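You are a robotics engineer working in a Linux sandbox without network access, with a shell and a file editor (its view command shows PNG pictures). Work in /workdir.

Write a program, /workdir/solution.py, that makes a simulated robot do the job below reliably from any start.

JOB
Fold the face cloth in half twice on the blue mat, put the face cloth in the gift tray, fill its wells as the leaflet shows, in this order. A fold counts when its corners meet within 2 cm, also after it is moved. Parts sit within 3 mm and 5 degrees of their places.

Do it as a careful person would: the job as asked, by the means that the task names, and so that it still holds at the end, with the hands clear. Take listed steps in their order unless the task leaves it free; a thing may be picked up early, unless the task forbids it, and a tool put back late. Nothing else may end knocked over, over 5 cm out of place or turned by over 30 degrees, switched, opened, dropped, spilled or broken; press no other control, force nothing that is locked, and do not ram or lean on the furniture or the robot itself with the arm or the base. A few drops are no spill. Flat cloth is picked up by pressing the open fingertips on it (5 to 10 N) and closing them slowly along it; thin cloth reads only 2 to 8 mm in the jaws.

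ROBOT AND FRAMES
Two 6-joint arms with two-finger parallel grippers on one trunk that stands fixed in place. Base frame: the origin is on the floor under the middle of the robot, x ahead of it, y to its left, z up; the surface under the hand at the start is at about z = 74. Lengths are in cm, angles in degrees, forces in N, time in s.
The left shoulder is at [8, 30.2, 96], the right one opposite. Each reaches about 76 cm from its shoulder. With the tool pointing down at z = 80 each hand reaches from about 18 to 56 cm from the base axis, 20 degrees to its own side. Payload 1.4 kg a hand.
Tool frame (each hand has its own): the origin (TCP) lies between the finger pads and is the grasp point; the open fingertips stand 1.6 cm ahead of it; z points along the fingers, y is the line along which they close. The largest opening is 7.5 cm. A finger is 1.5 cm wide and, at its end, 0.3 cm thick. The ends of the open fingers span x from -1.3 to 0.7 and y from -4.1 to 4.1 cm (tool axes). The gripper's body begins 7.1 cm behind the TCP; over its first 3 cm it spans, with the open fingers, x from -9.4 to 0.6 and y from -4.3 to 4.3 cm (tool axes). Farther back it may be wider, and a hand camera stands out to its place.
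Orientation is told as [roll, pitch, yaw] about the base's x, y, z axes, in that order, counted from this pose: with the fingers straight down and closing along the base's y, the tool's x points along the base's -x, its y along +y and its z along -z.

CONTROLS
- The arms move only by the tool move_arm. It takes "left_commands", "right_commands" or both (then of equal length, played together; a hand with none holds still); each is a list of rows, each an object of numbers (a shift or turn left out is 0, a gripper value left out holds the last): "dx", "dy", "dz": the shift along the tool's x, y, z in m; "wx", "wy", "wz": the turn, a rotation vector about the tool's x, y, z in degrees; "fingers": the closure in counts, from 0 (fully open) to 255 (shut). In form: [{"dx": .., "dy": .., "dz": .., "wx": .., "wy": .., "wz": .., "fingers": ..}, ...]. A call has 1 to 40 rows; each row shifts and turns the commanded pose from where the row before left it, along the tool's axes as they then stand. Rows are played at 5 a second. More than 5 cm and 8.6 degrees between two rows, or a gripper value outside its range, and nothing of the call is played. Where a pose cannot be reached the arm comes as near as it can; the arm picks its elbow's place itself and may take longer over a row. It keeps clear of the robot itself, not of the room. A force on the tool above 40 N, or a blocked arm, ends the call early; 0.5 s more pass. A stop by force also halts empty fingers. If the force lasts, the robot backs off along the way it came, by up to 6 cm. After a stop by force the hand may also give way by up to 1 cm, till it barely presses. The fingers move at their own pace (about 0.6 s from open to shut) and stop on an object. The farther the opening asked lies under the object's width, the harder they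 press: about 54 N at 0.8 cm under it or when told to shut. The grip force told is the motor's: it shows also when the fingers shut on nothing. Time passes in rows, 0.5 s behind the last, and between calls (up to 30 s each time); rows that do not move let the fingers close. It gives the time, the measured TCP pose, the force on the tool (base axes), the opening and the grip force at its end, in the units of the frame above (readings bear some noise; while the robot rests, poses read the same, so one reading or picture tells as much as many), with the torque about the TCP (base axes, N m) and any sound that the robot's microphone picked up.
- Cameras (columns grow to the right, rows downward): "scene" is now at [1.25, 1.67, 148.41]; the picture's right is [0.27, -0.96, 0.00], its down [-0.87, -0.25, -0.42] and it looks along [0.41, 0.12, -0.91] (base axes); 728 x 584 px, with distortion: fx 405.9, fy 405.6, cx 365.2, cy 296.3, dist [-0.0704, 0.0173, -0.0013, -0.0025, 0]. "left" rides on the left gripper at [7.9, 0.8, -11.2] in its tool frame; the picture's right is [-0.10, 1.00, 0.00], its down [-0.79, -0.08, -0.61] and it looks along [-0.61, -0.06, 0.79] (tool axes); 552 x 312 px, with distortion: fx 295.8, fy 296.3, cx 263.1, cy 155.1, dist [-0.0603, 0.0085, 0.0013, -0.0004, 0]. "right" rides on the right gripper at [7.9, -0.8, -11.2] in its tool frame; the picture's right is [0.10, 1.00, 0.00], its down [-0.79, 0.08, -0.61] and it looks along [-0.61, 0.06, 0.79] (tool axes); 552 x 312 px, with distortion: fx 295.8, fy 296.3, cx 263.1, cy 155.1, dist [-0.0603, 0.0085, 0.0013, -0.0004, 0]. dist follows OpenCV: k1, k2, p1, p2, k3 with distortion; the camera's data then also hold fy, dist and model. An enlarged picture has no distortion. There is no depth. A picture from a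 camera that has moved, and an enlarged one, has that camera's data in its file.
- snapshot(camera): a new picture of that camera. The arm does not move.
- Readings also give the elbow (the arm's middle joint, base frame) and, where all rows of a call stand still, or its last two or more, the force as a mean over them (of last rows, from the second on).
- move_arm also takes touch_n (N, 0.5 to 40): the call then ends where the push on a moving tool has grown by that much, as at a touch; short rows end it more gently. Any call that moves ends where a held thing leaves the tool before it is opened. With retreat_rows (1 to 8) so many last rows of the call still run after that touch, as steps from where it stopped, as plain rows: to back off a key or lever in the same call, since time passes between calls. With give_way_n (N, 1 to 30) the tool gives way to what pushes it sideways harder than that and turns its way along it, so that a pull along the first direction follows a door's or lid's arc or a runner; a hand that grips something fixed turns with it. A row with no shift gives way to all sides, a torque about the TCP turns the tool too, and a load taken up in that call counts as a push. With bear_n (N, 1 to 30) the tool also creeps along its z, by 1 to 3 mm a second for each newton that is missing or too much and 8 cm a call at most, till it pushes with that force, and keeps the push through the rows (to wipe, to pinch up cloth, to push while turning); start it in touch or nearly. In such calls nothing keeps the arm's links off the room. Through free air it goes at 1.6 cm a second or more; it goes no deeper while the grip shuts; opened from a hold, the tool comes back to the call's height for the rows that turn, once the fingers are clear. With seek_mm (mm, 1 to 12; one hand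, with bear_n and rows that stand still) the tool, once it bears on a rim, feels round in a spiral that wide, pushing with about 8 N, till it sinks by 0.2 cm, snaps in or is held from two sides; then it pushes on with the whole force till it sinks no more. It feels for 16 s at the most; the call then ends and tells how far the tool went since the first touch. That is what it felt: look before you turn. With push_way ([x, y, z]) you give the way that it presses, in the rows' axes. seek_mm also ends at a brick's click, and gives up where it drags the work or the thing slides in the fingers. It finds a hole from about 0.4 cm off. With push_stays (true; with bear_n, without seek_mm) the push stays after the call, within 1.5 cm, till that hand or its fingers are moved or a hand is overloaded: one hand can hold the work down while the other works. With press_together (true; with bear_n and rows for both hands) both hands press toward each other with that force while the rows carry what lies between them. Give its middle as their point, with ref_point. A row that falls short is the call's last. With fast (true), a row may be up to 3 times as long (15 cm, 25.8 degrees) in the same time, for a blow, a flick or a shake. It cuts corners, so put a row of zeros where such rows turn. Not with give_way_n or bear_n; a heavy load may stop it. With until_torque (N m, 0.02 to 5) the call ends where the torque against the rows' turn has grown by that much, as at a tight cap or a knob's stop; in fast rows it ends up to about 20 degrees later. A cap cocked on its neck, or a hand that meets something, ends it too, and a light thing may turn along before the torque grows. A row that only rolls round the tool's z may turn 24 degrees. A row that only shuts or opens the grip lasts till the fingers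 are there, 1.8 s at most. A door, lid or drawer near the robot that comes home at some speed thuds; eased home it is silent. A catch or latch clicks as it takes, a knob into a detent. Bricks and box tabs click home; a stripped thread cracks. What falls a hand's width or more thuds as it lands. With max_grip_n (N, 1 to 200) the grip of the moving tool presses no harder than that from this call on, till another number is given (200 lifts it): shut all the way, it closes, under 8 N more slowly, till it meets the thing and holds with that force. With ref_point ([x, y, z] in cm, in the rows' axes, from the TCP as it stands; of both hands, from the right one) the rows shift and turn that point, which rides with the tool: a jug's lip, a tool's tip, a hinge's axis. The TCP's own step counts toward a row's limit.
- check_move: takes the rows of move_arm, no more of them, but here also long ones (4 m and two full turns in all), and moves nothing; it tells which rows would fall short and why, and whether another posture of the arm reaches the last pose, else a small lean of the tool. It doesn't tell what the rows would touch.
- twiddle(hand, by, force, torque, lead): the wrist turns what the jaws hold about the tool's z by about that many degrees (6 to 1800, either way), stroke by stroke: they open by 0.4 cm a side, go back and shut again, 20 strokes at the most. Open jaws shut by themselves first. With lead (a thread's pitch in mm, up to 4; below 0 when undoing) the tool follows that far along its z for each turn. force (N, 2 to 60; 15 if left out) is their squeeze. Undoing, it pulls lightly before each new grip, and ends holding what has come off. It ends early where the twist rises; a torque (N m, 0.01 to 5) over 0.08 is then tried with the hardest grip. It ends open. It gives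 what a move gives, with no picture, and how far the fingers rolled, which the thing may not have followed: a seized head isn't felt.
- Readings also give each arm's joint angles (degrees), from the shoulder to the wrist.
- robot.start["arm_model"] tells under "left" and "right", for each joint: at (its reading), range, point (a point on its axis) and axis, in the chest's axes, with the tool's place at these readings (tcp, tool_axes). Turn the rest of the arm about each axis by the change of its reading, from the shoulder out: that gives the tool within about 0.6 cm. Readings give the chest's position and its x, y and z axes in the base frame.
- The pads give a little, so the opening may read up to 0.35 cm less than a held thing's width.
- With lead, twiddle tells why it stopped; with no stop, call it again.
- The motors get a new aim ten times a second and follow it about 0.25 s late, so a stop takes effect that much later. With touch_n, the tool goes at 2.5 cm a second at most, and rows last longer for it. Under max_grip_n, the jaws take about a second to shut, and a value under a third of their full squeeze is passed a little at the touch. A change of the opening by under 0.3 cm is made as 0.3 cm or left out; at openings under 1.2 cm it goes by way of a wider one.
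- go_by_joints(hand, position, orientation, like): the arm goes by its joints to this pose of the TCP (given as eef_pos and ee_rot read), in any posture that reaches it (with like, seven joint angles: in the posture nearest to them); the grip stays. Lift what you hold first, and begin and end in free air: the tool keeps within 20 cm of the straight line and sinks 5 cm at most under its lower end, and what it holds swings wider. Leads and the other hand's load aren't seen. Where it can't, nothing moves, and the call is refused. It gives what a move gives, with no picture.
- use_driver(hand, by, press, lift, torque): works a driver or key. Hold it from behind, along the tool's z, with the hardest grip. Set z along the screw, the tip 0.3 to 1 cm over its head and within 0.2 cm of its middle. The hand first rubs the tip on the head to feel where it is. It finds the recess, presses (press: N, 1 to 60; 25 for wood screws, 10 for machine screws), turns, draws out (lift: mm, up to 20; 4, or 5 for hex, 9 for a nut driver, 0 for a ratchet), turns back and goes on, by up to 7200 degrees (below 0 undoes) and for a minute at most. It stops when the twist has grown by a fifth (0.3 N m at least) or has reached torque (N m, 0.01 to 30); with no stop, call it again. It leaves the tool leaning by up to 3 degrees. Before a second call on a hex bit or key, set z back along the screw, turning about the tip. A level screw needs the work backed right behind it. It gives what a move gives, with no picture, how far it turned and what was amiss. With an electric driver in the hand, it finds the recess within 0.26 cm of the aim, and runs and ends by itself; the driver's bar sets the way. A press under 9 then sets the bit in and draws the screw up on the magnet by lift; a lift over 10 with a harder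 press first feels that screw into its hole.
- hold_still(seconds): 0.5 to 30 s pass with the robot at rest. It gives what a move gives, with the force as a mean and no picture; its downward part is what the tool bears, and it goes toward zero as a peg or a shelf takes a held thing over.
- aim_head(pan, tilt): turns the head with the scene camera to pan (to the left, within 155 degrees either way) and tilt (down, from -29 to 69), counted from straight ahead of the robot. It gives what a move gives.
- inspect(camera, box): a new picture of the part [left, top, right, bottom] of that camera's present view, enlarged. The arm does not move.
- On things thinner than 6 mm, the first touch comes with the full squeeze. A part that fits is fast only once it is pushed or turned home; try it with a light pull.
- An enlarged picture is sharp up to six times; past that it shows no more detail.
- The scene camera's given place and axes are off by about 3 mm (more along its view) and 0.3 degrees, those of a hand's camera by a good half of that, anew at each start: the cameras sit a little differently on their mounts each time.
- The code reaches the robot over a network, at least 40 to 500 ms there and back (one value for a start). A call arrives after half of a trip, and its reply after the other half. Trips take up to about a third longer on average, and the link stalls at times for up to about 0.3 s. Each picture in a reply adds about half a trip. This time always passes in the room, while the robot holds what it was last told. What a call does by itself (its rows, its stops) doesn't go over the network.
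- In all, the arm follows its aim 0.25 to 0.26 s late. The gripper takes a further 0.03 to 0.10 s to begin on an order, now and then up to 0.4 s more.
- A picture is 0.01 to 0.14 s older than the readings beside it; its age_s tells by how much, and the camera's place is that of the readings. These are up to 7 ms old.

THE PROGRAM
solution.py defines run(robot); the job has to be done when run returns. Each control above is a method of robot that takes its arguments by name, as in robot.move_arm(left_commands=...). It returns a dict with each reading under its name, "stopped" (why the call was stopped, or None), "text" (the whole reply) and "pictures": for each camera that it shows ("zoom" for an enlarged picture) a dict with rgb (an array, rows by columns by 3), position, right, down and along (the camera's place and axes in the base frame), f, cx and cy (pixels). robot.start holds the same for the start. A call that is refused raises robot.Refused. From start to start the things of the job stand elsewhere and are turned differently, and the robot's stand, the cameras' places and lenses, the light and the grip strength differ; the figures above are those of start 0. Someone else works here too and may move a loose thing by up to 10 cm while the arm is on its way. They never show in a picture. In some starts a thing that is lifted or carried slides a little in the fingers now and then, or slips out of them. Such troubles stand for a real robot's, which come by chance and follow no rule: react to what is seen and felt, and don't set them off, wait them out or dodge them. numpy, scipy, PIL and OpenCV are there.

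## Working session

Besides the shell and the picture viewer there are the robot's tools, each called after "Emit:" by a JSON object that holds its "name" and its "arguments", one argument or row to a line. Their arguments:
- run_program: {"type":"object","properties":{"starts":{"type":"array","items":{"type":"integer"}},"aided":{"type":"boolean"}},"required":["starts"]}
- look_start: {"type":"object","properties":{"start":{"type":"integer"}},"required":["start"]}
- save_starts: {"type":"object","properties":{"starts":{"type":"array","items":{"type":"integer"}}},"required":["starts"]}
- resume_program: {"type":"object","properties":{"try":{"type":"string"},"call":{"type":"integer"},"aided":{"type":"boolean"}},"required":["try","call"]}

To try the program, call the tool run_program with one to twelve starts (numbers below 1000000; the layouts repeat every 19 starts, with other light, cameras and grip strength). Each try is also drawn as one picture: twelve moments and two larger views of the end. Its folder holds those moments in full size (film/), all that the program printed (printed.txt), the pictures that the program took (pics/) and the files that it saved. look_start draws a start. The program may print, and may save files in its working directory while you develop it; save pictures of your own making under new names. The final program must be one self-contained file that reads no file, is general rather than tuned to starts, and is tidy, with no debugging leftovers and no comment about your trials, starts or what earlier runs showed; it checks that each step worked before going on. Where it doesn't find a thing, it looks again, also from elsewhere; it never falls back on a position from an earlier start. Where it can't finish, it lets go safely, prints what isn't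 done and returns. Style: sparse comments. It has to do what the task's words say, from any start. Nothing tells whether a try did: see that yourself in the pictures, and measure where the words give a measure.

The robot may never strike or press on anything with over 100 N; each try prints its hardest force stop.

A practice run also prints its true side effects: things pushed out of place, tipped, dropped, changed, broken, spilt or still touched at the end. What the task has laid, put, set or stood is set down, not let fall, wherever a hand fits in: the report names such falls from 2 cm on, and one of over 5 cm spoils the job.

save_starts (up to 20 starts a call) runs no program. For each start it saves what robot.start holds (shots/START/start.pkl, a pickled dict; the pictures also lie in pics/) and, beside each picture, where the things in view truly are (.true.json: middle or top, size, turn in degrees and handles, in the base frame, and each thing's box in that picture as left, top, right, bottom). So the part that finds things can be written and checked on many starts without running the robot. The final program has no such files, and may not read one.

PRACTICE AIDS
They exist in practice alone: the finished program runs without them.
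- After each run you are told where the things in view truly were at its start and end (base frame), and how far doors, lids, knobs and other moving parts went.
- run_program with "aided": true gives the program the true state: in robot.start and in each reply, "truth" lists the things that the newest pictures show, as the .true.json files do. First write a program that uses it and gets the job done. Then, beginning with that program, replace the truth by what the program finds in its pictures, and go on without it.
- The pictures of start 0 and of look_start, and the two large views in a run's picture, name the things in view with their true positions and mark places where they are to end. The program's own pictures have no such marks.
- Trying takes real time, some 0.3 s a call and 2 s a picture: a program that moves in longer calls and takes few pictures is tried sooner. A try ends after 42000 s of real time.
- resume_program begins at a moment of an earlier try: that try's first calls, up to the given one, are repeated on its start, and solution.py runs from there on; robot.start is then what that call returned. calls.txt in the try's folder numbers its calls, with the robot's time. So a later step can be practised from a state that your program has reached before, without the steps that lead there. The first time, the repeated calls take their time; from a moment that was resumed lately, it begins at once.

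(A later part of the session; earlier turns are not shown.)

```bash
cd /workdir; ls; wc -l src/*.py
```

```text
__pycache__
data
exp
old
pics
runs
shots
solution.py
src
start0
tab.py
tools
   136 src/a_geom.py
    84 src/b_kin.py
   170 src/c_motion.py
   225 src/d_wood.py
    50 src/e_colour.py
   264 src/f_goods.py
   109 src/g_clothsee.py
    76 src/h_room.py
   217 src/i_worker.py
   398 src/j_cloth.py
   333 src/k_pack.py
    17 src/z_run.py
  2079 total
```

```bash
cd /workdir; cat src/a_geom.py src/b_kin.py src/c_motion.py
```

```text
import copy
from contextlib import suppress
from itertools import product

import cv2
import numpy as np
from scipy import ndimage as ndi
from scipy.optimize import least_squares
from scipy.spatial.transform import Rotation

UP = np.array([0.0, 0.0, 1.0])
DOWN_POSE = np.diag([-1.0, 1.0, -1.0])


def unit(v):
    v = np.asarray(v, float)
    return v / np.maximum(np.linalg.norm(v, axis=-1, keepdims=True), 1e-9)


def dist(a, b):
    return np.linalg.norm(np.subtract(a, b), axis=-1)


def dot(a, b):
    return (a * b).sum(-1)


def wrap(angle, period=360.0):
    return (angle + period / 2) % period - period / 2


def heading(v):
    return np.degrees(np.arctan2(v[..., 1], v[..., 0]))


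def way(angle):
    a = np.radians(angle)
    return np.stack([np.cos(a), np.sin(a), 0 * a], -1)


def at(xy, z):
    xy = np.asarray(xy, float)
    return np.stack(np.broadcast_arrays(xy[..., 0], xy[..., 1], z), -1)


def grid(*ranges):
    """All combinations of these values, one a row."""
    return np.stack(np.meshgrid(*ranges, indexing='ij'), -1).reshape(-1, len(ranges)).astype(float)


def apply(R, v):
    return (R @ np.asarray(v, float)[..., None])[..., 0]


def turn(axis, angle):
    return from_rotvec(unit(axis) * np.asarray(angle, float)[..., None])


def from_rotvec(v):
    v = np.radians(v)
    if v.ndim == 1:
        return cv2.Rodrigues(v)[0]
    return Rotation.from_rotvec(v.reshape(-1, 3)).as_matrix().reshape(v.shape + (3,))


def tilt_of(R):
    return np.degrees(np.arccos(np.clip(R[..., 2, 2], -1, 1)))


def to_rotvec(R):
    return np.degrees(Rotation.from_matrix(R).as_rotvec())


def from_rpy(rpy):
    return Rotation.from_euler('xyz', rpy, degrees=True).as_matrix() @ DOWN_POSE


def to_rpy(R):
    return Rotation.from_matrix(R @ DOWN_POSE).as_euler('xyz', degrees=True)


class View:
    """A picture with its camera."""

    def __init__(self, pic):
        self.rgb = pic['rgb']
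        self.pos = np.array(pic['position'], float)
        u, _, vt = np.linalg.svd(np.array([pic['right'], pic['down'], pic['along']], float).T)
        self.R = u @ vt
        self.f = np.array([pic['f'], pic.get('fy', pic['f'])], float)
        self.c = np.array([pic['cx'], pic['cy']], float)
        self.dist = np.array(pic.get('dist', np.zeros(5)), float)
        self.h, self.w = self.rgb.shape[:2]

    def _distort(self, x, y):
        k1, k2, p1, p2, k3 = self.dist
        r2 = np.minimum(x * x + y * y, 2.0)
        k = 1 + r2 * (k1 + r2 * (k2 + r2 * k3))
        return (x * k + 2 * p1 * x * y + p2 * (r2 + 2 * x * x),
                y * k + p1 * (r2 + 2 * y * y) + 2 * p2 * x * y)

    def project(self, points):
        q = (np.asarray(points, float) - self.pos) @ self.R
        z = np.maximum(q[..., 2], 1e-3)
        x, y = q[..., 0] / z, q[..., 1] / z
        return np.stack(self._distort(x, y) if self.dist.any() else (x, y), -1) * self.f + self.c

    def holds(self, points, margin=0):
        px = self.project(points)
        ahead = (np.asarray(points, float) - self.pos) @ self.R[:, 2] > 2
        return ahead & (px >= margin).all(-1) & (px < [self.w - margin, self.h - margin]).all(-1)

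    def shifted(self, x):
        """The same picture, with the camera turned by x[:3] and shifted by x[3:]."""
        view = copy.copy(self)
        view.R, view.pos = from_rotvec(x[:3]) @ self.R, self.pos + x[3:]
        return view

    def scaled(self, factor):
        view = copy.copy(self)
        view.w, view.h = round(self.w * factor), round(self.h * factor)
        view.rgb = cv2.resize(self.rgb, (view.w, view.h), interpolation=cv2.INTER_AREA)
        ratio = np.array([view.w / self.w, view.h / self.h])
        view.f, view.c = self.f * ratio, (self.c + 0.5) * ratio - 0.5
        return view

    def rays(self, px):
        n = (np.asarray(px, float) - self.c) / self.f
        p = n.copy()
        for _ in range(6 if self.dist.any() else 0):
            p += n - np.stack(self._distort(p[..., 0], p[..., 1]), -1)
        return np.concatenate([p, np.ones_like(p[..., :1])], -1) @ self.R.T

    def on_level(self, px, z):
        d = self.rays(px)
        return self.pos + d * ((z - self.pos[2]) / np.minimum(d[..., 2], -1e-3))[..., None]


class Kinematics:
    """Closed-form joint angles of one arm, with the link sizes taken from the robot's arm model."""

    def __init__(self, model, chest):
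        pts = np.array(model['point'], float) + chest
        axes = np.array(model['axis'], float)
        q = np.array(model['at'], float)
        tcp = np.array(model['tcp'], float) + chest
        tool = np.array(model['tool_axes'], float).T
        self.limits = np.array(model['range'], float)[[0, 1, 3, 4, 5, 6]]
        self.sign = np.sign(axes[0][2])
        self.base = at(pts[0], pts[1][2])
        self.offset = dist(pts[1], self.base)
        self.upper, self.fore = dist(pts[1], pts[3]), dist(pts[3], pts[4])
        fore = pts[4] - pts[3]
        self.crook = q[1] + q[3] - np.degrees(np.arctan2(fore @ way(self.sign * q[0]), fore[2]))
        wrist = pts[5] + axes[5] * ((pts[6] - pts[5]) @ axes[5])
        self.link = dist(wrist, pts[4])
        self.wrist = tool.T @ (wrist - tcp)

    def chain(self, p, R):
        """Each joint's angle, point and axis, for one pose of the tool or many."""
        def ray(angle):
            return out * np.sin(angle)[..., None] + UP * np.cos(angle)[..., None]
        wrist, z = p + R @ self.wrist, R[..., 2]
        az = heading(wrist - self.base)
        out, side = way(az), way(az + 90)
        pitch = np.arctan2(dot(z, out), z[..., 2]) % (2 * np.pi)
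        shoulder, knuckle = self.base + self.offset * out, wrist - self.link * ray(pitch)
        span = knuckle - shoulder
        bend = np.arccos(np.clip((dot(span, span) - self.upper ** 2 - self.fore ** 2) / (2 * self.upper * self.fore), -1, 1))
        lift = np.arctan2(dot(span, out), span[..., 2]) - np.arctan2(np.sin(bend), self.upper / self.fore + np.cos(bend))
        across = unit(side - z * dot(side, z)[..., None])
        roll = np.arctan2(dot(np.cross(across, R[..., 1]), z), dot(across, R[..., 1]))
        angles = np.degrees(np.stack([self.sign * np.radians(az), lift, bend, pitch - lift - bend,
                                      -self.sign * np.arcsin(np.clip(dot(z, side), -1, 1)), self.sign * roll], -1))
        points = [self.base, shoulder, shoulder + self.upper * ray(lift), knuckle, wrist, wrist]
        return angles + [0, 0, self.crook, -self.crook, 90, 0], points, [UP, side, side, side, np.cross(across, z), z]

    def margin(self, p, R):
        """How far, in degrees, the nearest joint is from its end; below zero when out of reach."""
        q, points, _ = self.chain(p, R)
        room = np.minimum(q - self.limits[:, 0], self.limits[:, 1] - q).min(-1)
        return np.minimum(room, 6.0 * (self.upper + self.fore - 0.6 - dist(points[1], points[3])))

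    def within_reach(self, p, R):
        """The nearest pose that leaves the joints a little room."""
        x = np.zeros(6)
        for _ in range(6):
            tries = x + 0.05 * np.eye(7)[:, 1:]
            room = self.margin(p + tries[:, :3], from_rotvec(4 * tries[:, 3:]) @ R)
            if room[0] > 1.5:
                break
            slope = (room[1:] - room[0]) / 0.05
            x += slope * (1.6 - room[0]) / (slope @ slope + 1)
        return p + x[:3], from_rotvec(4 * x[3:]) @ R

    def polar(self, p, R):
        az = heading(p - self.base)
        z = turn(UP, -az) @ R[:, 2]
        swing = unit(np.cross(-UP, z)) * np.degrees(np.arccos(np.clip(-z[2], -1, 1)))
        twist = heading(from_rotvec(-swing) @ turn(UP, -az) @ -R[:, 0])
        return np.array([az, dist(p[:2], self.base[:2]), p[2], twist, *swing[:2]])

    def pose(self, polar):
        az, r, z, twist = np.moveaxis(np.asarray(polar, float)[..., :4], -1, 0)
        swing = from_rotvec(at(np.asarray(polar)[..., 4:], 0))
        return at(self.base + way(az) * r[..., None], z), turn(UP, az) @ swing @ turn(UP, twist) @ DOWN_POSE

    def arc(self, start, goal, count):
        """Poses on a swing round the arm's base, on which no joint passes its end."""
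        return self.pose(np.linspace(self.polar(*start), self.polar(*goal), count + 1)[1:])


def grip_axes(yaw, lean=0.0, tip=0.0):
    """Fingers down, turned by yaw; lean swings them along the pads, tip across them."""
    return turn(UP, yaw) @ turn([0, -1, 0], lean) @ turn([1, 0, 0], tip) @ DOWN_POSE


def tipped(yaw, lean, toward, tip):
    """As grip_axes, with the fingers swung by tip toward that heading."""
    return turn(way(toward - 90), tip) @ grip_axes(yaw, lean)


class Mishap(Exception):
    """A step did not work."""


class Hand:
    """One arm. Its joints read with constant errors, which are learnt from its camera's pictures of the tray."""
    # Joint offsets, turn and shift of the arm's base, turn and shift of the camera's mount.
    FAULT_SPREAD = np.array([0.6, 0.6, 0.7, 2.5, 2.5, 3.0] + [0.3] * 3 + [0.5] * 3 + [0.2] * 6)
    PLAY = np.array([0.25] * 3 + [0.1] * 3)

    def __init__(self, name, start):
        self.name, self.side = name, 1 if name == 'left' else -1
        self.kin = Kinematics(start['arm_model'][name], np.array(start['chest position'], float))
        self.fault, self.looks, self.load = np.zeros(18), [], None
        self.read(start)
        self.resync()
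        self.width = self.opening

    def forget(self):
        self.fault, self.looks = np.zeros(18), []
        self.p, self.R = self.reading
        self.resync()

    def read(self, reply):
        self.reading = np.array(reply[self.name + '_eef_pos'], float), from_rpy(reply[self.name + '_ee_rot'])
        self.opening, self.grip = float(reply[self.name + '_opening']), float(reply[self.name + '_gripper_force'])
        self.p, self.R = self.true(*self.reading, self.fault)

    def resync(self):
        self.order, self.aim = self.reading, (self.p, self.R)

    def true(self, p, R, fault):
        """Where the tool truly is when it is read at this pose."""
        _, points, axes = self.kin.chain(p, R)
        spins = [axis * offset for axis, offset in zip(axes, fault)]
        for point, spin in zip(points[::-1] + [at((40, 0), MAT_Z)], spins[::-1] + [fault[6:9]]):
            Q = from_rotvec(spin)
            p, R = point + apply(Q, p - point), Q @ R
        return p + fault[9:12], R

    def told(self, p, R, rounds=4):
        """The pose to ask for, to get the tool truly to this one."""
        q, Q = p, R
        for _ in range(rounds):
            a, A = self.true(q, Q, self.fault)
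            q, Q = q + p - a, R @ A.swapaxes(-1, -2) @ Q
        return q, Q

    def margin(self, p, R):
        return self.kin.margin(*self.told(p, R, 1))

    def camera(self, mount, reading, fault):
        p, R = self.true(*reading, fault)
        return p + R @ (mount[0] + fault[15:]), R @ from_rotvec(fault[12:15]) @ mount[1]

    def learn(self, view, covariance):
        """Takes in a picture whose camera has been put in its true place."""
        def misses(fault):
            found = [fault / self.FAULT_SPREAD]
            for view, weight in self.looks:
                p, R = self.camera(view.mount, view.reading, fault)
                found.append(weight @ np.r_[to_rotvec(R @ view.R.T), p - view.pos])
            return np.concatenate(found)
        self.looks.append((view, np.linalg.cholesky(np.linalg.inv(covariance + np.diag(self.PLAY ** 2))).T))
        self.fault = least_squares(misses, self.fault, loss='soft_l1', f_scale=2, diff_step=1e-4, max_nfev=8).x
        self.p, self.R = self.true(*self.reading, self.fault)
        self.aim = self.true(*self.order, self.fault)

    def rows_to(self, order, count, width):
        (start, axes), rows = self.order, []
        whole = to_rotvec(axes.T @ order[1])
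        for share in np.arange(1, count + 1) / count:
            p, R = self.order
            q, Q = self.kin.within_reach(start + (order[0] - start) * share, axes @ from_rotvec(whole * share))
            shift, spin = R.T @ (q - p), to_rotvec(R.T @ Q)
            shift, spin = (v * min(1, most / (np.linalg.norm(v) + 1e-9)) for v, most in ((shift, 4.95), (spin, 8.5)))
            rows.append(dict(zip(('dx', 'dy', 'dz', 'wx', 'wy', 'wz'), np.r_[(shift / 100).round(5), spin.round(2)].tolist())))
            if width != self.width:
                rows[-1]['fingers'] = counts(self.width + (width - self.width) * share)
            self.order = p + R @ shift, R @ from_rotvec(spin)
        self.width = width
        return rows


def counts(width):
    return int(round(255 * (1 - np.clip(width, 0, 7.5) / 7.5)))


class Body:
    """The robot's calls, in true poses."""

    def __init__(self, robot):
        self.robot = robot
        self.hands = self.left, self.right = Hand('left', robot.start), Hand('right', robot.start)

    def note(self, reply):
        for hand in self.hands:
            if hand.name + '_eef_pos' in reply:
                hand.read(reply)
        return reply

    def play(self, rows, may_stop=False, **options):
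        for first in range(0, max(map(len, rows.values())), 40):
            commands = {hand.name + '_commands': some[first:first + 40] for hand, some in rows.items()}
            try:
                reply = self.note(self.robot.move_arm(**commands, **options))
            except self.robot.Refused as refusal:
                reply = {'stopped': 'a move was refused: %s' % refusal}
            stop = reply['stopped'] or next((key for key in reply if 'out of reach' in key), None)
            if stop or 'bear_n' in options:
                for hand in rows:
                    hand.resync()
            if stop and not may_stop:
                raise Mishap(stop)
            if stop:
                return stop

    def move(self, paths, step=4.3, spin=7.5, **options):
        """Straight lines through {hand: [(place, axes), ...]}, the hands in step; a third entry is the opening."""
        rows = {hand: [] for hand in paths}
        for goals in zip(*paths.values()):
            orders = [hand.told(np.asarray(goal[0], float), goal[1]) for hand, goal in zip(paths, goals)]
            count = max(max(dist(p, hand.order[0]) / step, np.linalg.norm(to_rotvec(hand.order[1].T @ R)) / spin)
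                        for hand, (p, R) in zip(paths, orders))
            for hand, goal, order in zip(paths, goals, orders):
                rows[hand] += hand.rows_to(order, max(1, int(np.ceil(count))), goal[2] if len(goal) > 2 else hand.width)
                hand.aim = np.asarray(goal[0], float), goal[1]
        return self.play(rows, **options)

    def go(self, hand, p, R=None, **options):
        return self.move({hand: [(p, hand.aim[1] if R is None else R)]}, **options)

    def stay(self, hand, count, **options):
        return self.play({hand: [{'dx': 0.0}] * count}, **options)

    def hold_still(self, seconds):
        self.note(self.robot.hold_still(seconds=seconds))

    def jaws(self, hands, width, **options):
        for hand in hands:
            hand.width = width
        return self.play({hand: [{'fingers': counts(width)}] for hand in hands}, **options)

    def settle(self, hands, within=0.12, rounds=3):
        """Makes up for what the soft joints leave the tools short of their aims."""
        aims = {hand: [hand.aim] for hand in hands}
        for _ in range(rounds):
            if all(dist(hand.p, hand.aim[0]) < within for hand in hands):
                break
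            for hand in hands:
                hand.resync()
            self.move(aims)

    def snap(self, hand=None):
        camera = hand.name if hand else 'scene'
        view = View(self.note(self.robot.snapshot(camera=camera))['pictures'][camera])
        if hand:
            p, R = view.reading = hand.reading
            view.mount = R.T @ (view.pos - p), R.T @ view.R
            view.pos, view.R = hand.camera(view.mount, view.reading, hand.fault)
        return view

    def zoom(self, view, points, pad=6):
        px = view.project(np.reshape(points, (-1, 3)))
        lo = np.clip(px.min(0) - pad, 0, [view.w - 20, view.h - 20])
        hi = np.clip(px.max(0) + pad, lo + 19, [view.w - 1, view.h - 1])
        box = [int(lo[0]), int(lo[1]), int(hi[0]), int(hi[1])]
        return View(self.note(self.robot.inspect(camera='scene', box=box))['pictures']['zoom'])
```

```bash
cd /workdir; cat src/d_wood.py src/e_colour.py
```

```text
MAT_Z = 74.0
WOOD, LIGHT = np.eye(2)


def rectangle(half, centre=(0, 0)):
    return np.array([[-1, -1], [1, -1], [1, 1], [-1, 1]]) * np.array(half, float) + centre


def circle(radius, centre=(0, 0), n=24):
    a = np.linspace(0, 2 * np.pi, n, endpoint=False)
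    return np.c_[np.cos(a), np.sin(a)] * radius + centre


def along(polygon, gap=0.6):
    """Points on an anticlockwise polygon's sides, with the outward normals."""
    points, normals = [], []
    for a, b in zip(polygon, np.roll(polygon, -1, 0)):
        n = max(1, int(dist(a, b) / gap))
        points.append(a + (b - a) * ((np.arange(n) + 0.5) / n)[:, None])
        normals.append(np.tile(unit([b[1] - a[1], a[0] - b[0]]), (n, 1)))
    return np.vstack(points), np.vstack(normals)


def outside_by(polygon, points):
    """How far points lie outside an anticlockwise convex polygon; below zero within."""
    sides = np.roll(polygon, -1, 0) - polygon
    sides = sides / np.maximum(np.linalg.norm(sides, axis=1), 1e-9)[:, None]
    d = np.asarray(points, float)[..., None, :2] - polygon
    return (d[..., 0] * sides[:, 1] - d[..., 1] * sides[:, 0]).max(-1)


def sample(image, px):
    px = np.asarray(px, np.float32)
    flat = px.reshape(-1, px.shape[-2], 2)
    out = cv2.remap(image, flat[..., 0], flat[..., 1], cv2.INTER_LINEAR, borderMode=cv2.BORDER_REPLICATE)
    return out.reshape(px.shape[:-1] + image.shape[2:])


class Wooden:
    """A wooden thing on the mat, known by the edges where its wood ends."""

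    def __init__(self, pose):
        self.pose = np.array(pose, float)

    def world(self, points, pose=None):
        x, y, yaw = self.pose if pose is None else pose
        return np.asarray(points, float) @ turn(UP, yaw).T + [x, y, MAT_Z]

    def local(self, points):
        return (np.asarray(points, float) - [*self.pose[:2], MAT_Z]) @ turn(UP, self.pose[2])

    def footprint(self):
        return self.world(np.c_[self.OUTLINE, np.zeros(4)])[:, :2]

    def box(self):
        return np.vstack([self.world(np.c_[self.OUTLINE, np.full(4, z)]) for z in (0, self.HEIGHT)])

    def edges(self, eye):
        """The edges seen from eye, in own axes: points, the way in which the tone falls, and which tone that is."""
        p, n = along(self.OUTLINE, self.GAP)
        return at(p, self.HEIGHT), at(n, 0), np.tile(WOOD, (len(p), 1))

    def tones(self, view, blur):
        """Two pictures: one in which this wood is lighter than what borders on it, and the plain lightness."""
        r, b = view.rgb[..., 0].astype(np.float32), view.rgb[..., 2].astype(np.float32)
        both = cv2.GaussianBlur(np.dstack([r - self.BLUE * b, 0.35 * (r + b)]), (0, 0), blur)
        return both / (cv2.GaussianBlur(r + b, (0, 0), 4 + 2 * blur)[..., None] + 40)


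class Board(Wooden):
    OUTLINE, HEIGHT, GAP, BLUE = rectangle((9.5, 13.5)), 0.9, 0.4, 0.3


class Tray(Wooden):
    """x points from the cloth's compartment to the wells."""
    OUTLINE, HEIGHT, GAP, BLUE = rectangle((16.5, 10.0)), 2.8, 0.8, 1.0
    FLOOR, FOAM = 0.52, 1.68
    COMPARTMENT = np.array([-6.5, 0.0, FLOOR])
    INLAY = rectangle((6.25, 9.5), (9.75, 0))
    WELLS = {'tin': circle(2.45, (12.72, 0.2)), 'fizzer': circle(2.05, (12.72, -6.11)),
             'bottle': circle(1.75, (12.72, 6.22)), 'brush': rectangle((1.45, 3.75), (6.6, -4.6)),
             'soap': rectangle((1.35, 3.35), (6.6, 4.8))}

    def well(self, name):
        return self.world(at(self.WELLS[name].mean(0), self.FLOOR))

    def solids(self):
        walls = [rectangle((16.5, 0.3), (0, 9.7 * s)) for s in (-1, 1)] + [rectangle((0.3, 10), (u, 0)) for u in (-16.2, 3.2, 16.2)]
        parts = [at(wall, self.HEIGHT) for wall in walls] + [at(self.INLAY, self.FOAM), at(self.OUTLINE, self.FLOOR)]
        return [self.world(part) for part in parts]

    def edges(self, eye):
        def depth_in(hole, points, z):
            """How far inside the hole the sight lines to these points cross that level."""
            return -outside_by(hole, eye[:2] + (points[:, :2] - eye[:2]) * (z - eye[2]) / (points[:, 2:] - eye[2]))

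        def add(p, n, tone, seen):
            found.append((p[seen], at(n, 0)[seen], np.tile(tone, (seen.sum(), 1))))
        found = [super().edges(eye)]
        p, n, _ = found[0]
        add(at(p, 0), n, WOOD, dot(eye - p, n) > 0.2 * eye[2])
        p, n = along(self.INLAY)
        brim = at(p, self.HEIGHT)
        depth = depth_in(self.INLAY, brim, self.FOAM)
        add(brim, -n, WOOD, depth > 0.03)
        add(brim, -n, LIGHT, depth < -0.12)
        for well in self.WELLS.values():
            p, n = along(well, 0.35)
            floor, rim = at(p, self.FLOOR), at(p, self.FOAM)
            clear, depth = depth_in(self.INLAY, rim, self.HEIGHT) > 0.15, depth_in(well, rim, self.FLOOR)
            add(floor, n, WOOD, (depth_in(well, floor, self.FOAM) > 0.03) & (depth_in(self.INLAY, floor, self.HEIGHT) > 0.15))
            add(rim, n, WOOD, clear & (depth > 0.03))
            add(rim, -n, LIGHT, clear & (depth < -0.2))
        return [np.vstack(part) for part in zip(*found)]


def edge_normals(view, points, outward):
    px = view.project(points)
    t = view.project(points + 0.01 * np.cross(UP, outward)) - px
    n = np.c_[-t[:, 1], t[:, 0]] / np.maximum(np.linalg.norm(t, axis=1), 1e-9)[:, None]
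    return px, n


def edge_hits(view, tones, points, outward, which, reach, hidden=None):
    """Where the edge truly is near each of its points: pixels, normals, which were found, and which are in sight."""
    px, n = edge_normals(view, points, outward)
    s = np.arange(-reach - 1, reach + 1.01, 0.5)
    fall = -np.gradient(dot(sample(tones, px[:, None] + n[:, None] * s[:, None]), which[:, None]), axis=1)
    k = (fall * (1 - 0.3 * (s / s[-1]) ** 2))[:, 1:-1].argmax(1) + 1
    a, b, c = (fall[np.arange(len(k)), k + i] for i in (-1, 0, 1))
    shift = 0.5 * (a - c) / np.minimum(a - 2 * b + c, -1e-9)
    hit = px + n * (s[k] + 0.5 * np.clip(shift, -1, 1))[:, None]
    seen = view.holds(points, 4)
    if hidden is not None:
        seen &= sample(hidden, px[None])[0] == 0
    return hit, n, seen & (b > 0.011) & (abs(shift) < 1), seen


def robust_fit(misses, x, prior, tolerance):
    """The x, of about the prior's size, with the least misses, outliers aside; its covariance; the misses left."""
    off = misses(x)
    slopes = np.stack([misses(x + step) - off for step in 0.01 * np.eye(len(x))]) / 0.01
    for _ in range(8):
        weighted = slopes / (1 + (off / max(tolerance, 0.7)) ** 2)
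        covariance = np.linalg.inv(weighted @ slopes.T + np.diag(prior ** -2.0))
        x = x - covariance @ (weighted @ off + x / prior ** 2)
        off = misses(x)
    return x, covariance, off


def search_wooden(view, kind):
    """The best pose for such a thing anywhere on the table."""
    cell, low = 0.5, np.array([5.0, -55.0])
    x, y = np.meshgrid(low[0] + cell * np.arange(160), low[1] + cell * np.arange(300), indexing='ij')
    model = kind([0, 0, 0])
    plan = sample(model.tones(view, 0.8)[..., 0].copy(), view.project(at(np.dstack([x, y]), MAT_Z + kind.HEIGHT / 2)))
    p, n, _ = model.edges(np.array([0, 0, 1e3]))
    slopes = [np.clip(-4 * np.gradient(cv2.GaussianBlur(plan, (0, 0), 1), axis=a), -0.15, 0.15) for a in (0, 1)]
    found = []
    for yaw in range(-90, 90, 3):
        R = turn(UP, yaw)
        cells = np.round((p @ R.T)[:, :2] / cell).astype(int) + 42
        score = 0
        for a in (0, 1):
            kernel = np.zeros((85, 85), np.float32)
            np.add.at(kernel, tuple(cells.T), (n @ R.T)[:, a])
            score = score + cv2.filter2D(slopes[a], -1, kernel, borderType=cv2.BORDER_CONSTANT)
        i = np.unravel_index(score.argmax(), score.shape)
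        found.append((float(score[i]), x[i], y[i], yaw))
    tries = [kind([px, py, yaw + flip]) for _, px, py, yaw in sorted(found)[-4:] for flip in (0, 180)]
    return max(tries, key=lambda thing: fit_wooden(view, thing, (5, 4, 3, 2)))


def fit_wooden(view, thing, reaches, hidden=None):
    """Moves the thing onto its edges in the picture; gives the share of those in sight that was found."""
    tones, x = thing.tones(view, 0.8), np.r_[thing.pose, 1.0]
    for reach in reaches:
        p, n, which = thing.edges(thing.local(view.pos))
        hit, normal, ok, seen = edge_hits(view, tones, thing.world(p * x[3]), n @ turn(UP, x[2]).T, which, reach, hidden)
        if ok.sum() < 20:
            return 0.0

        def misses(x):
            off = view.project(thing.world(p[ok] * x[3], x[:3])) - hit[ok]
            return np.r_[(off * normal[ok]).sum(1), 300 * (x[3] - 1)]
        x = least_squares(misses, x, loss='soft_l1' if reach > 3 else 'cauchy', max_nfev=30).x
        thing.pose = x[:3]
    return (abs(misses(x)) < 1.5).sum() / max(seen.sum(), 0.3 * len(p))


def place_camera(view, thing, hidden, prior):
    """The turn and shift, of about that size, that lay a camera's picture on the thing's edges, with their covariance."""
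    p, n, which = thing.edges(thing.local(view.pos))
    keep = view.holds(thing.world(p), -30)
    p, n, which = thing.world(p[keep]), n[keep] @ turn(UP, thing.pose[2]).T, which[keep]
    if len(p) < 30:
        return None
    rough, prior = prior[0] > 1, np.repeat(prior, 3)
    steps = np.linspace(-1.3, 1.3, 13) if rough else np.linspace(-2, 2, 9)
    tries = np.roll(np.pad(grid(steps, steps, steps), ((0, 0), (0, 3))), 0 if rough else 3, 1) * prior
    px = view.project((p - view.pos - tries[:, None, 3:]) @ from_rotvec(tries[:, :3]) + view.pos)
    soft, sharp, normal = thing.tones(view, 2.0), thing.tones(view, 0.8), edge_normals(view, p, n)[1]
    gain = dot(sample(soft, px - 4 * normal) - sample(soft, px + 4 * normal), which).clip(-0.12, 0.12)
    x = tries[(gain * (sample(hidden, px) == 0)).sum(1).argmax()]
    for reach in (12, 8) * rough + (6, 4, 3, 2):
        hit, normal, ok, seen = edge_hits(view.shifted(x), sharp, p, n, which, reach, hidden)
        x, covariance, off = robust_fit(lambda x: dot(view.shifted(x).project(p[ok]) - hit[ok], normal[ok]), x, prior, reach / 4)
    agree = (abs(off) < 1.2).sum()
    return (x, covariance) if agree > max(0.55 * seen.sum(), 60 if rough else 25) else None


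def cover(view, solids, grow=0):
    """A mask of what these convex solids hide in the picture."""
    mask = np.zeros((view.h, view.w), np.uint8)
    for solid in solids:
        depth = (solid - view.pos) @ view.R[:, 2] - 3
        front, behind = solid[depth > 0], solid[depth <= 0]
        share = depth[depth > 0, None] / (depth[depth > 0, None] - depth[depth <= 0])
        cut = front[:, None] + (behind - front[:, None]) * share[..., None]
        if len(front):
            px = view.project(np.vstack([front, cut.reshape(-1, 3)]))
            cv2.fillConvexPoly(mask, cv2.convexHull(np.round(px * 8).astype(np.int32)), 1, shift=3)
    return cv2.dilate(mask, np.ones((2 * grow + 1,) * 2, np.uint8)) if grow else mask


# Colours as log ratios to the mat's, with the range of their shading and the tolerance of their hue.
PALETTE = {
    'mat': ((0.0, 0.0, 0.0), (-0.7, 0.15), 0.06),
    'cream': ((0.74, 0.5, 0.24), (-0.75, 0.1), 0.06),
    'white': ((0.85, 0.66, 0.47), (-0.2, 0.3), 0.05),
    'wood': ((0.66, 0.3, -0.1), (-0.3, 0.15), 0.07),
    'brown': ((0.3, -0.12, -0.6), (-0.8, 0.2), 0.08),
    'amber': ((0.3, -0.7, -1.7), (-0.6, 0.3), 0.25),
    'cyan': ((0.2, 0.5, 0.5), (-0.9, 0.25), 0.09),
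    'purple': ((0.55, 0.1, 0.35), (-1.0, 0.2), 0.1),
    'black': ((-0.5, -0.66, -0.8), (-1.0, 0.3), 0.1),
}
COLOURS = list(PALETTE)


def mat_colour(view, area):
    """The colour of the bluest large part of that area of the picture."""
    px = cv2.blur(view.rgb, (5, 5))[area > 0].astype(float)
    blue = np.log((px[:, 2] + 10) / (px[:, 0] + 10))
    lo, hi = np.percentile(blue, (70, 92))
    return np.median(px[(blue >= lo) & (blue <= hi)], 0)


def exposed_like(view, mat):
    """The mat's colour at this picture's exposure."""
    px = cv2.blur(view.rgb, (5, 5))[::3, ::3].reshape(-1, 3).astype(float) + 1
    gain = px[:, 0] / mat[0]
    off = np.abs(np.log(px / np.minimum(gain[:, None] * mat + 1, 256))).max(1)
    same = (off < 0.07) & (px[:, 0] < 240) & (px[:, 0] > 30)
    return mat * np.percentile(gain[same], 60) if same.mean() > 0.02 else mat * 125 / mat[0]


def colour_shares(view, mat):
    """For each pixel, how likely each colour of the palette is."""
    levels = np.log(np.arange(48) * 255 / 47 + 8).astype(np.float32)
    table = np.stack(np.meshgrid(levels, levels, levels, indexing='ij'), -1).reshape(-1, 3)
    mat, likely = exposed_like(view, mat), []
    for ratio, (dark, light), tolerance in PALETTE.values():
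        cost = np.inf
        for shade in np.linspace(dark, light, 7):
            d = table - np.log(np.minimum(mat * np.exp(np.add(ratio, shade)), 255) + 8).astype(np.float32)
            level = d.mean(1)
            cost = np.minimum(cost, (((d - level[:, None]) ** 2).sum(1)) / tolerance ** 2 + (level / 0.15) ** 2)
        likely.append((1 + cost / 4) ** -3)
    likely = np.stack(likely, -1)
    likely /= 0.5 * (likely.max(1) + likely.sum(1))[:, None] + 0.004
    index = np.round(cv2.GaussianBlur(view.rgb, (0, 0), 0.8) * (47 / 255)).astype(int) @ [48 * 48, 48, 1]
    return dict(zip(COLOURS, np.moveaxis(likely[index], -1, 0).copy()))
```

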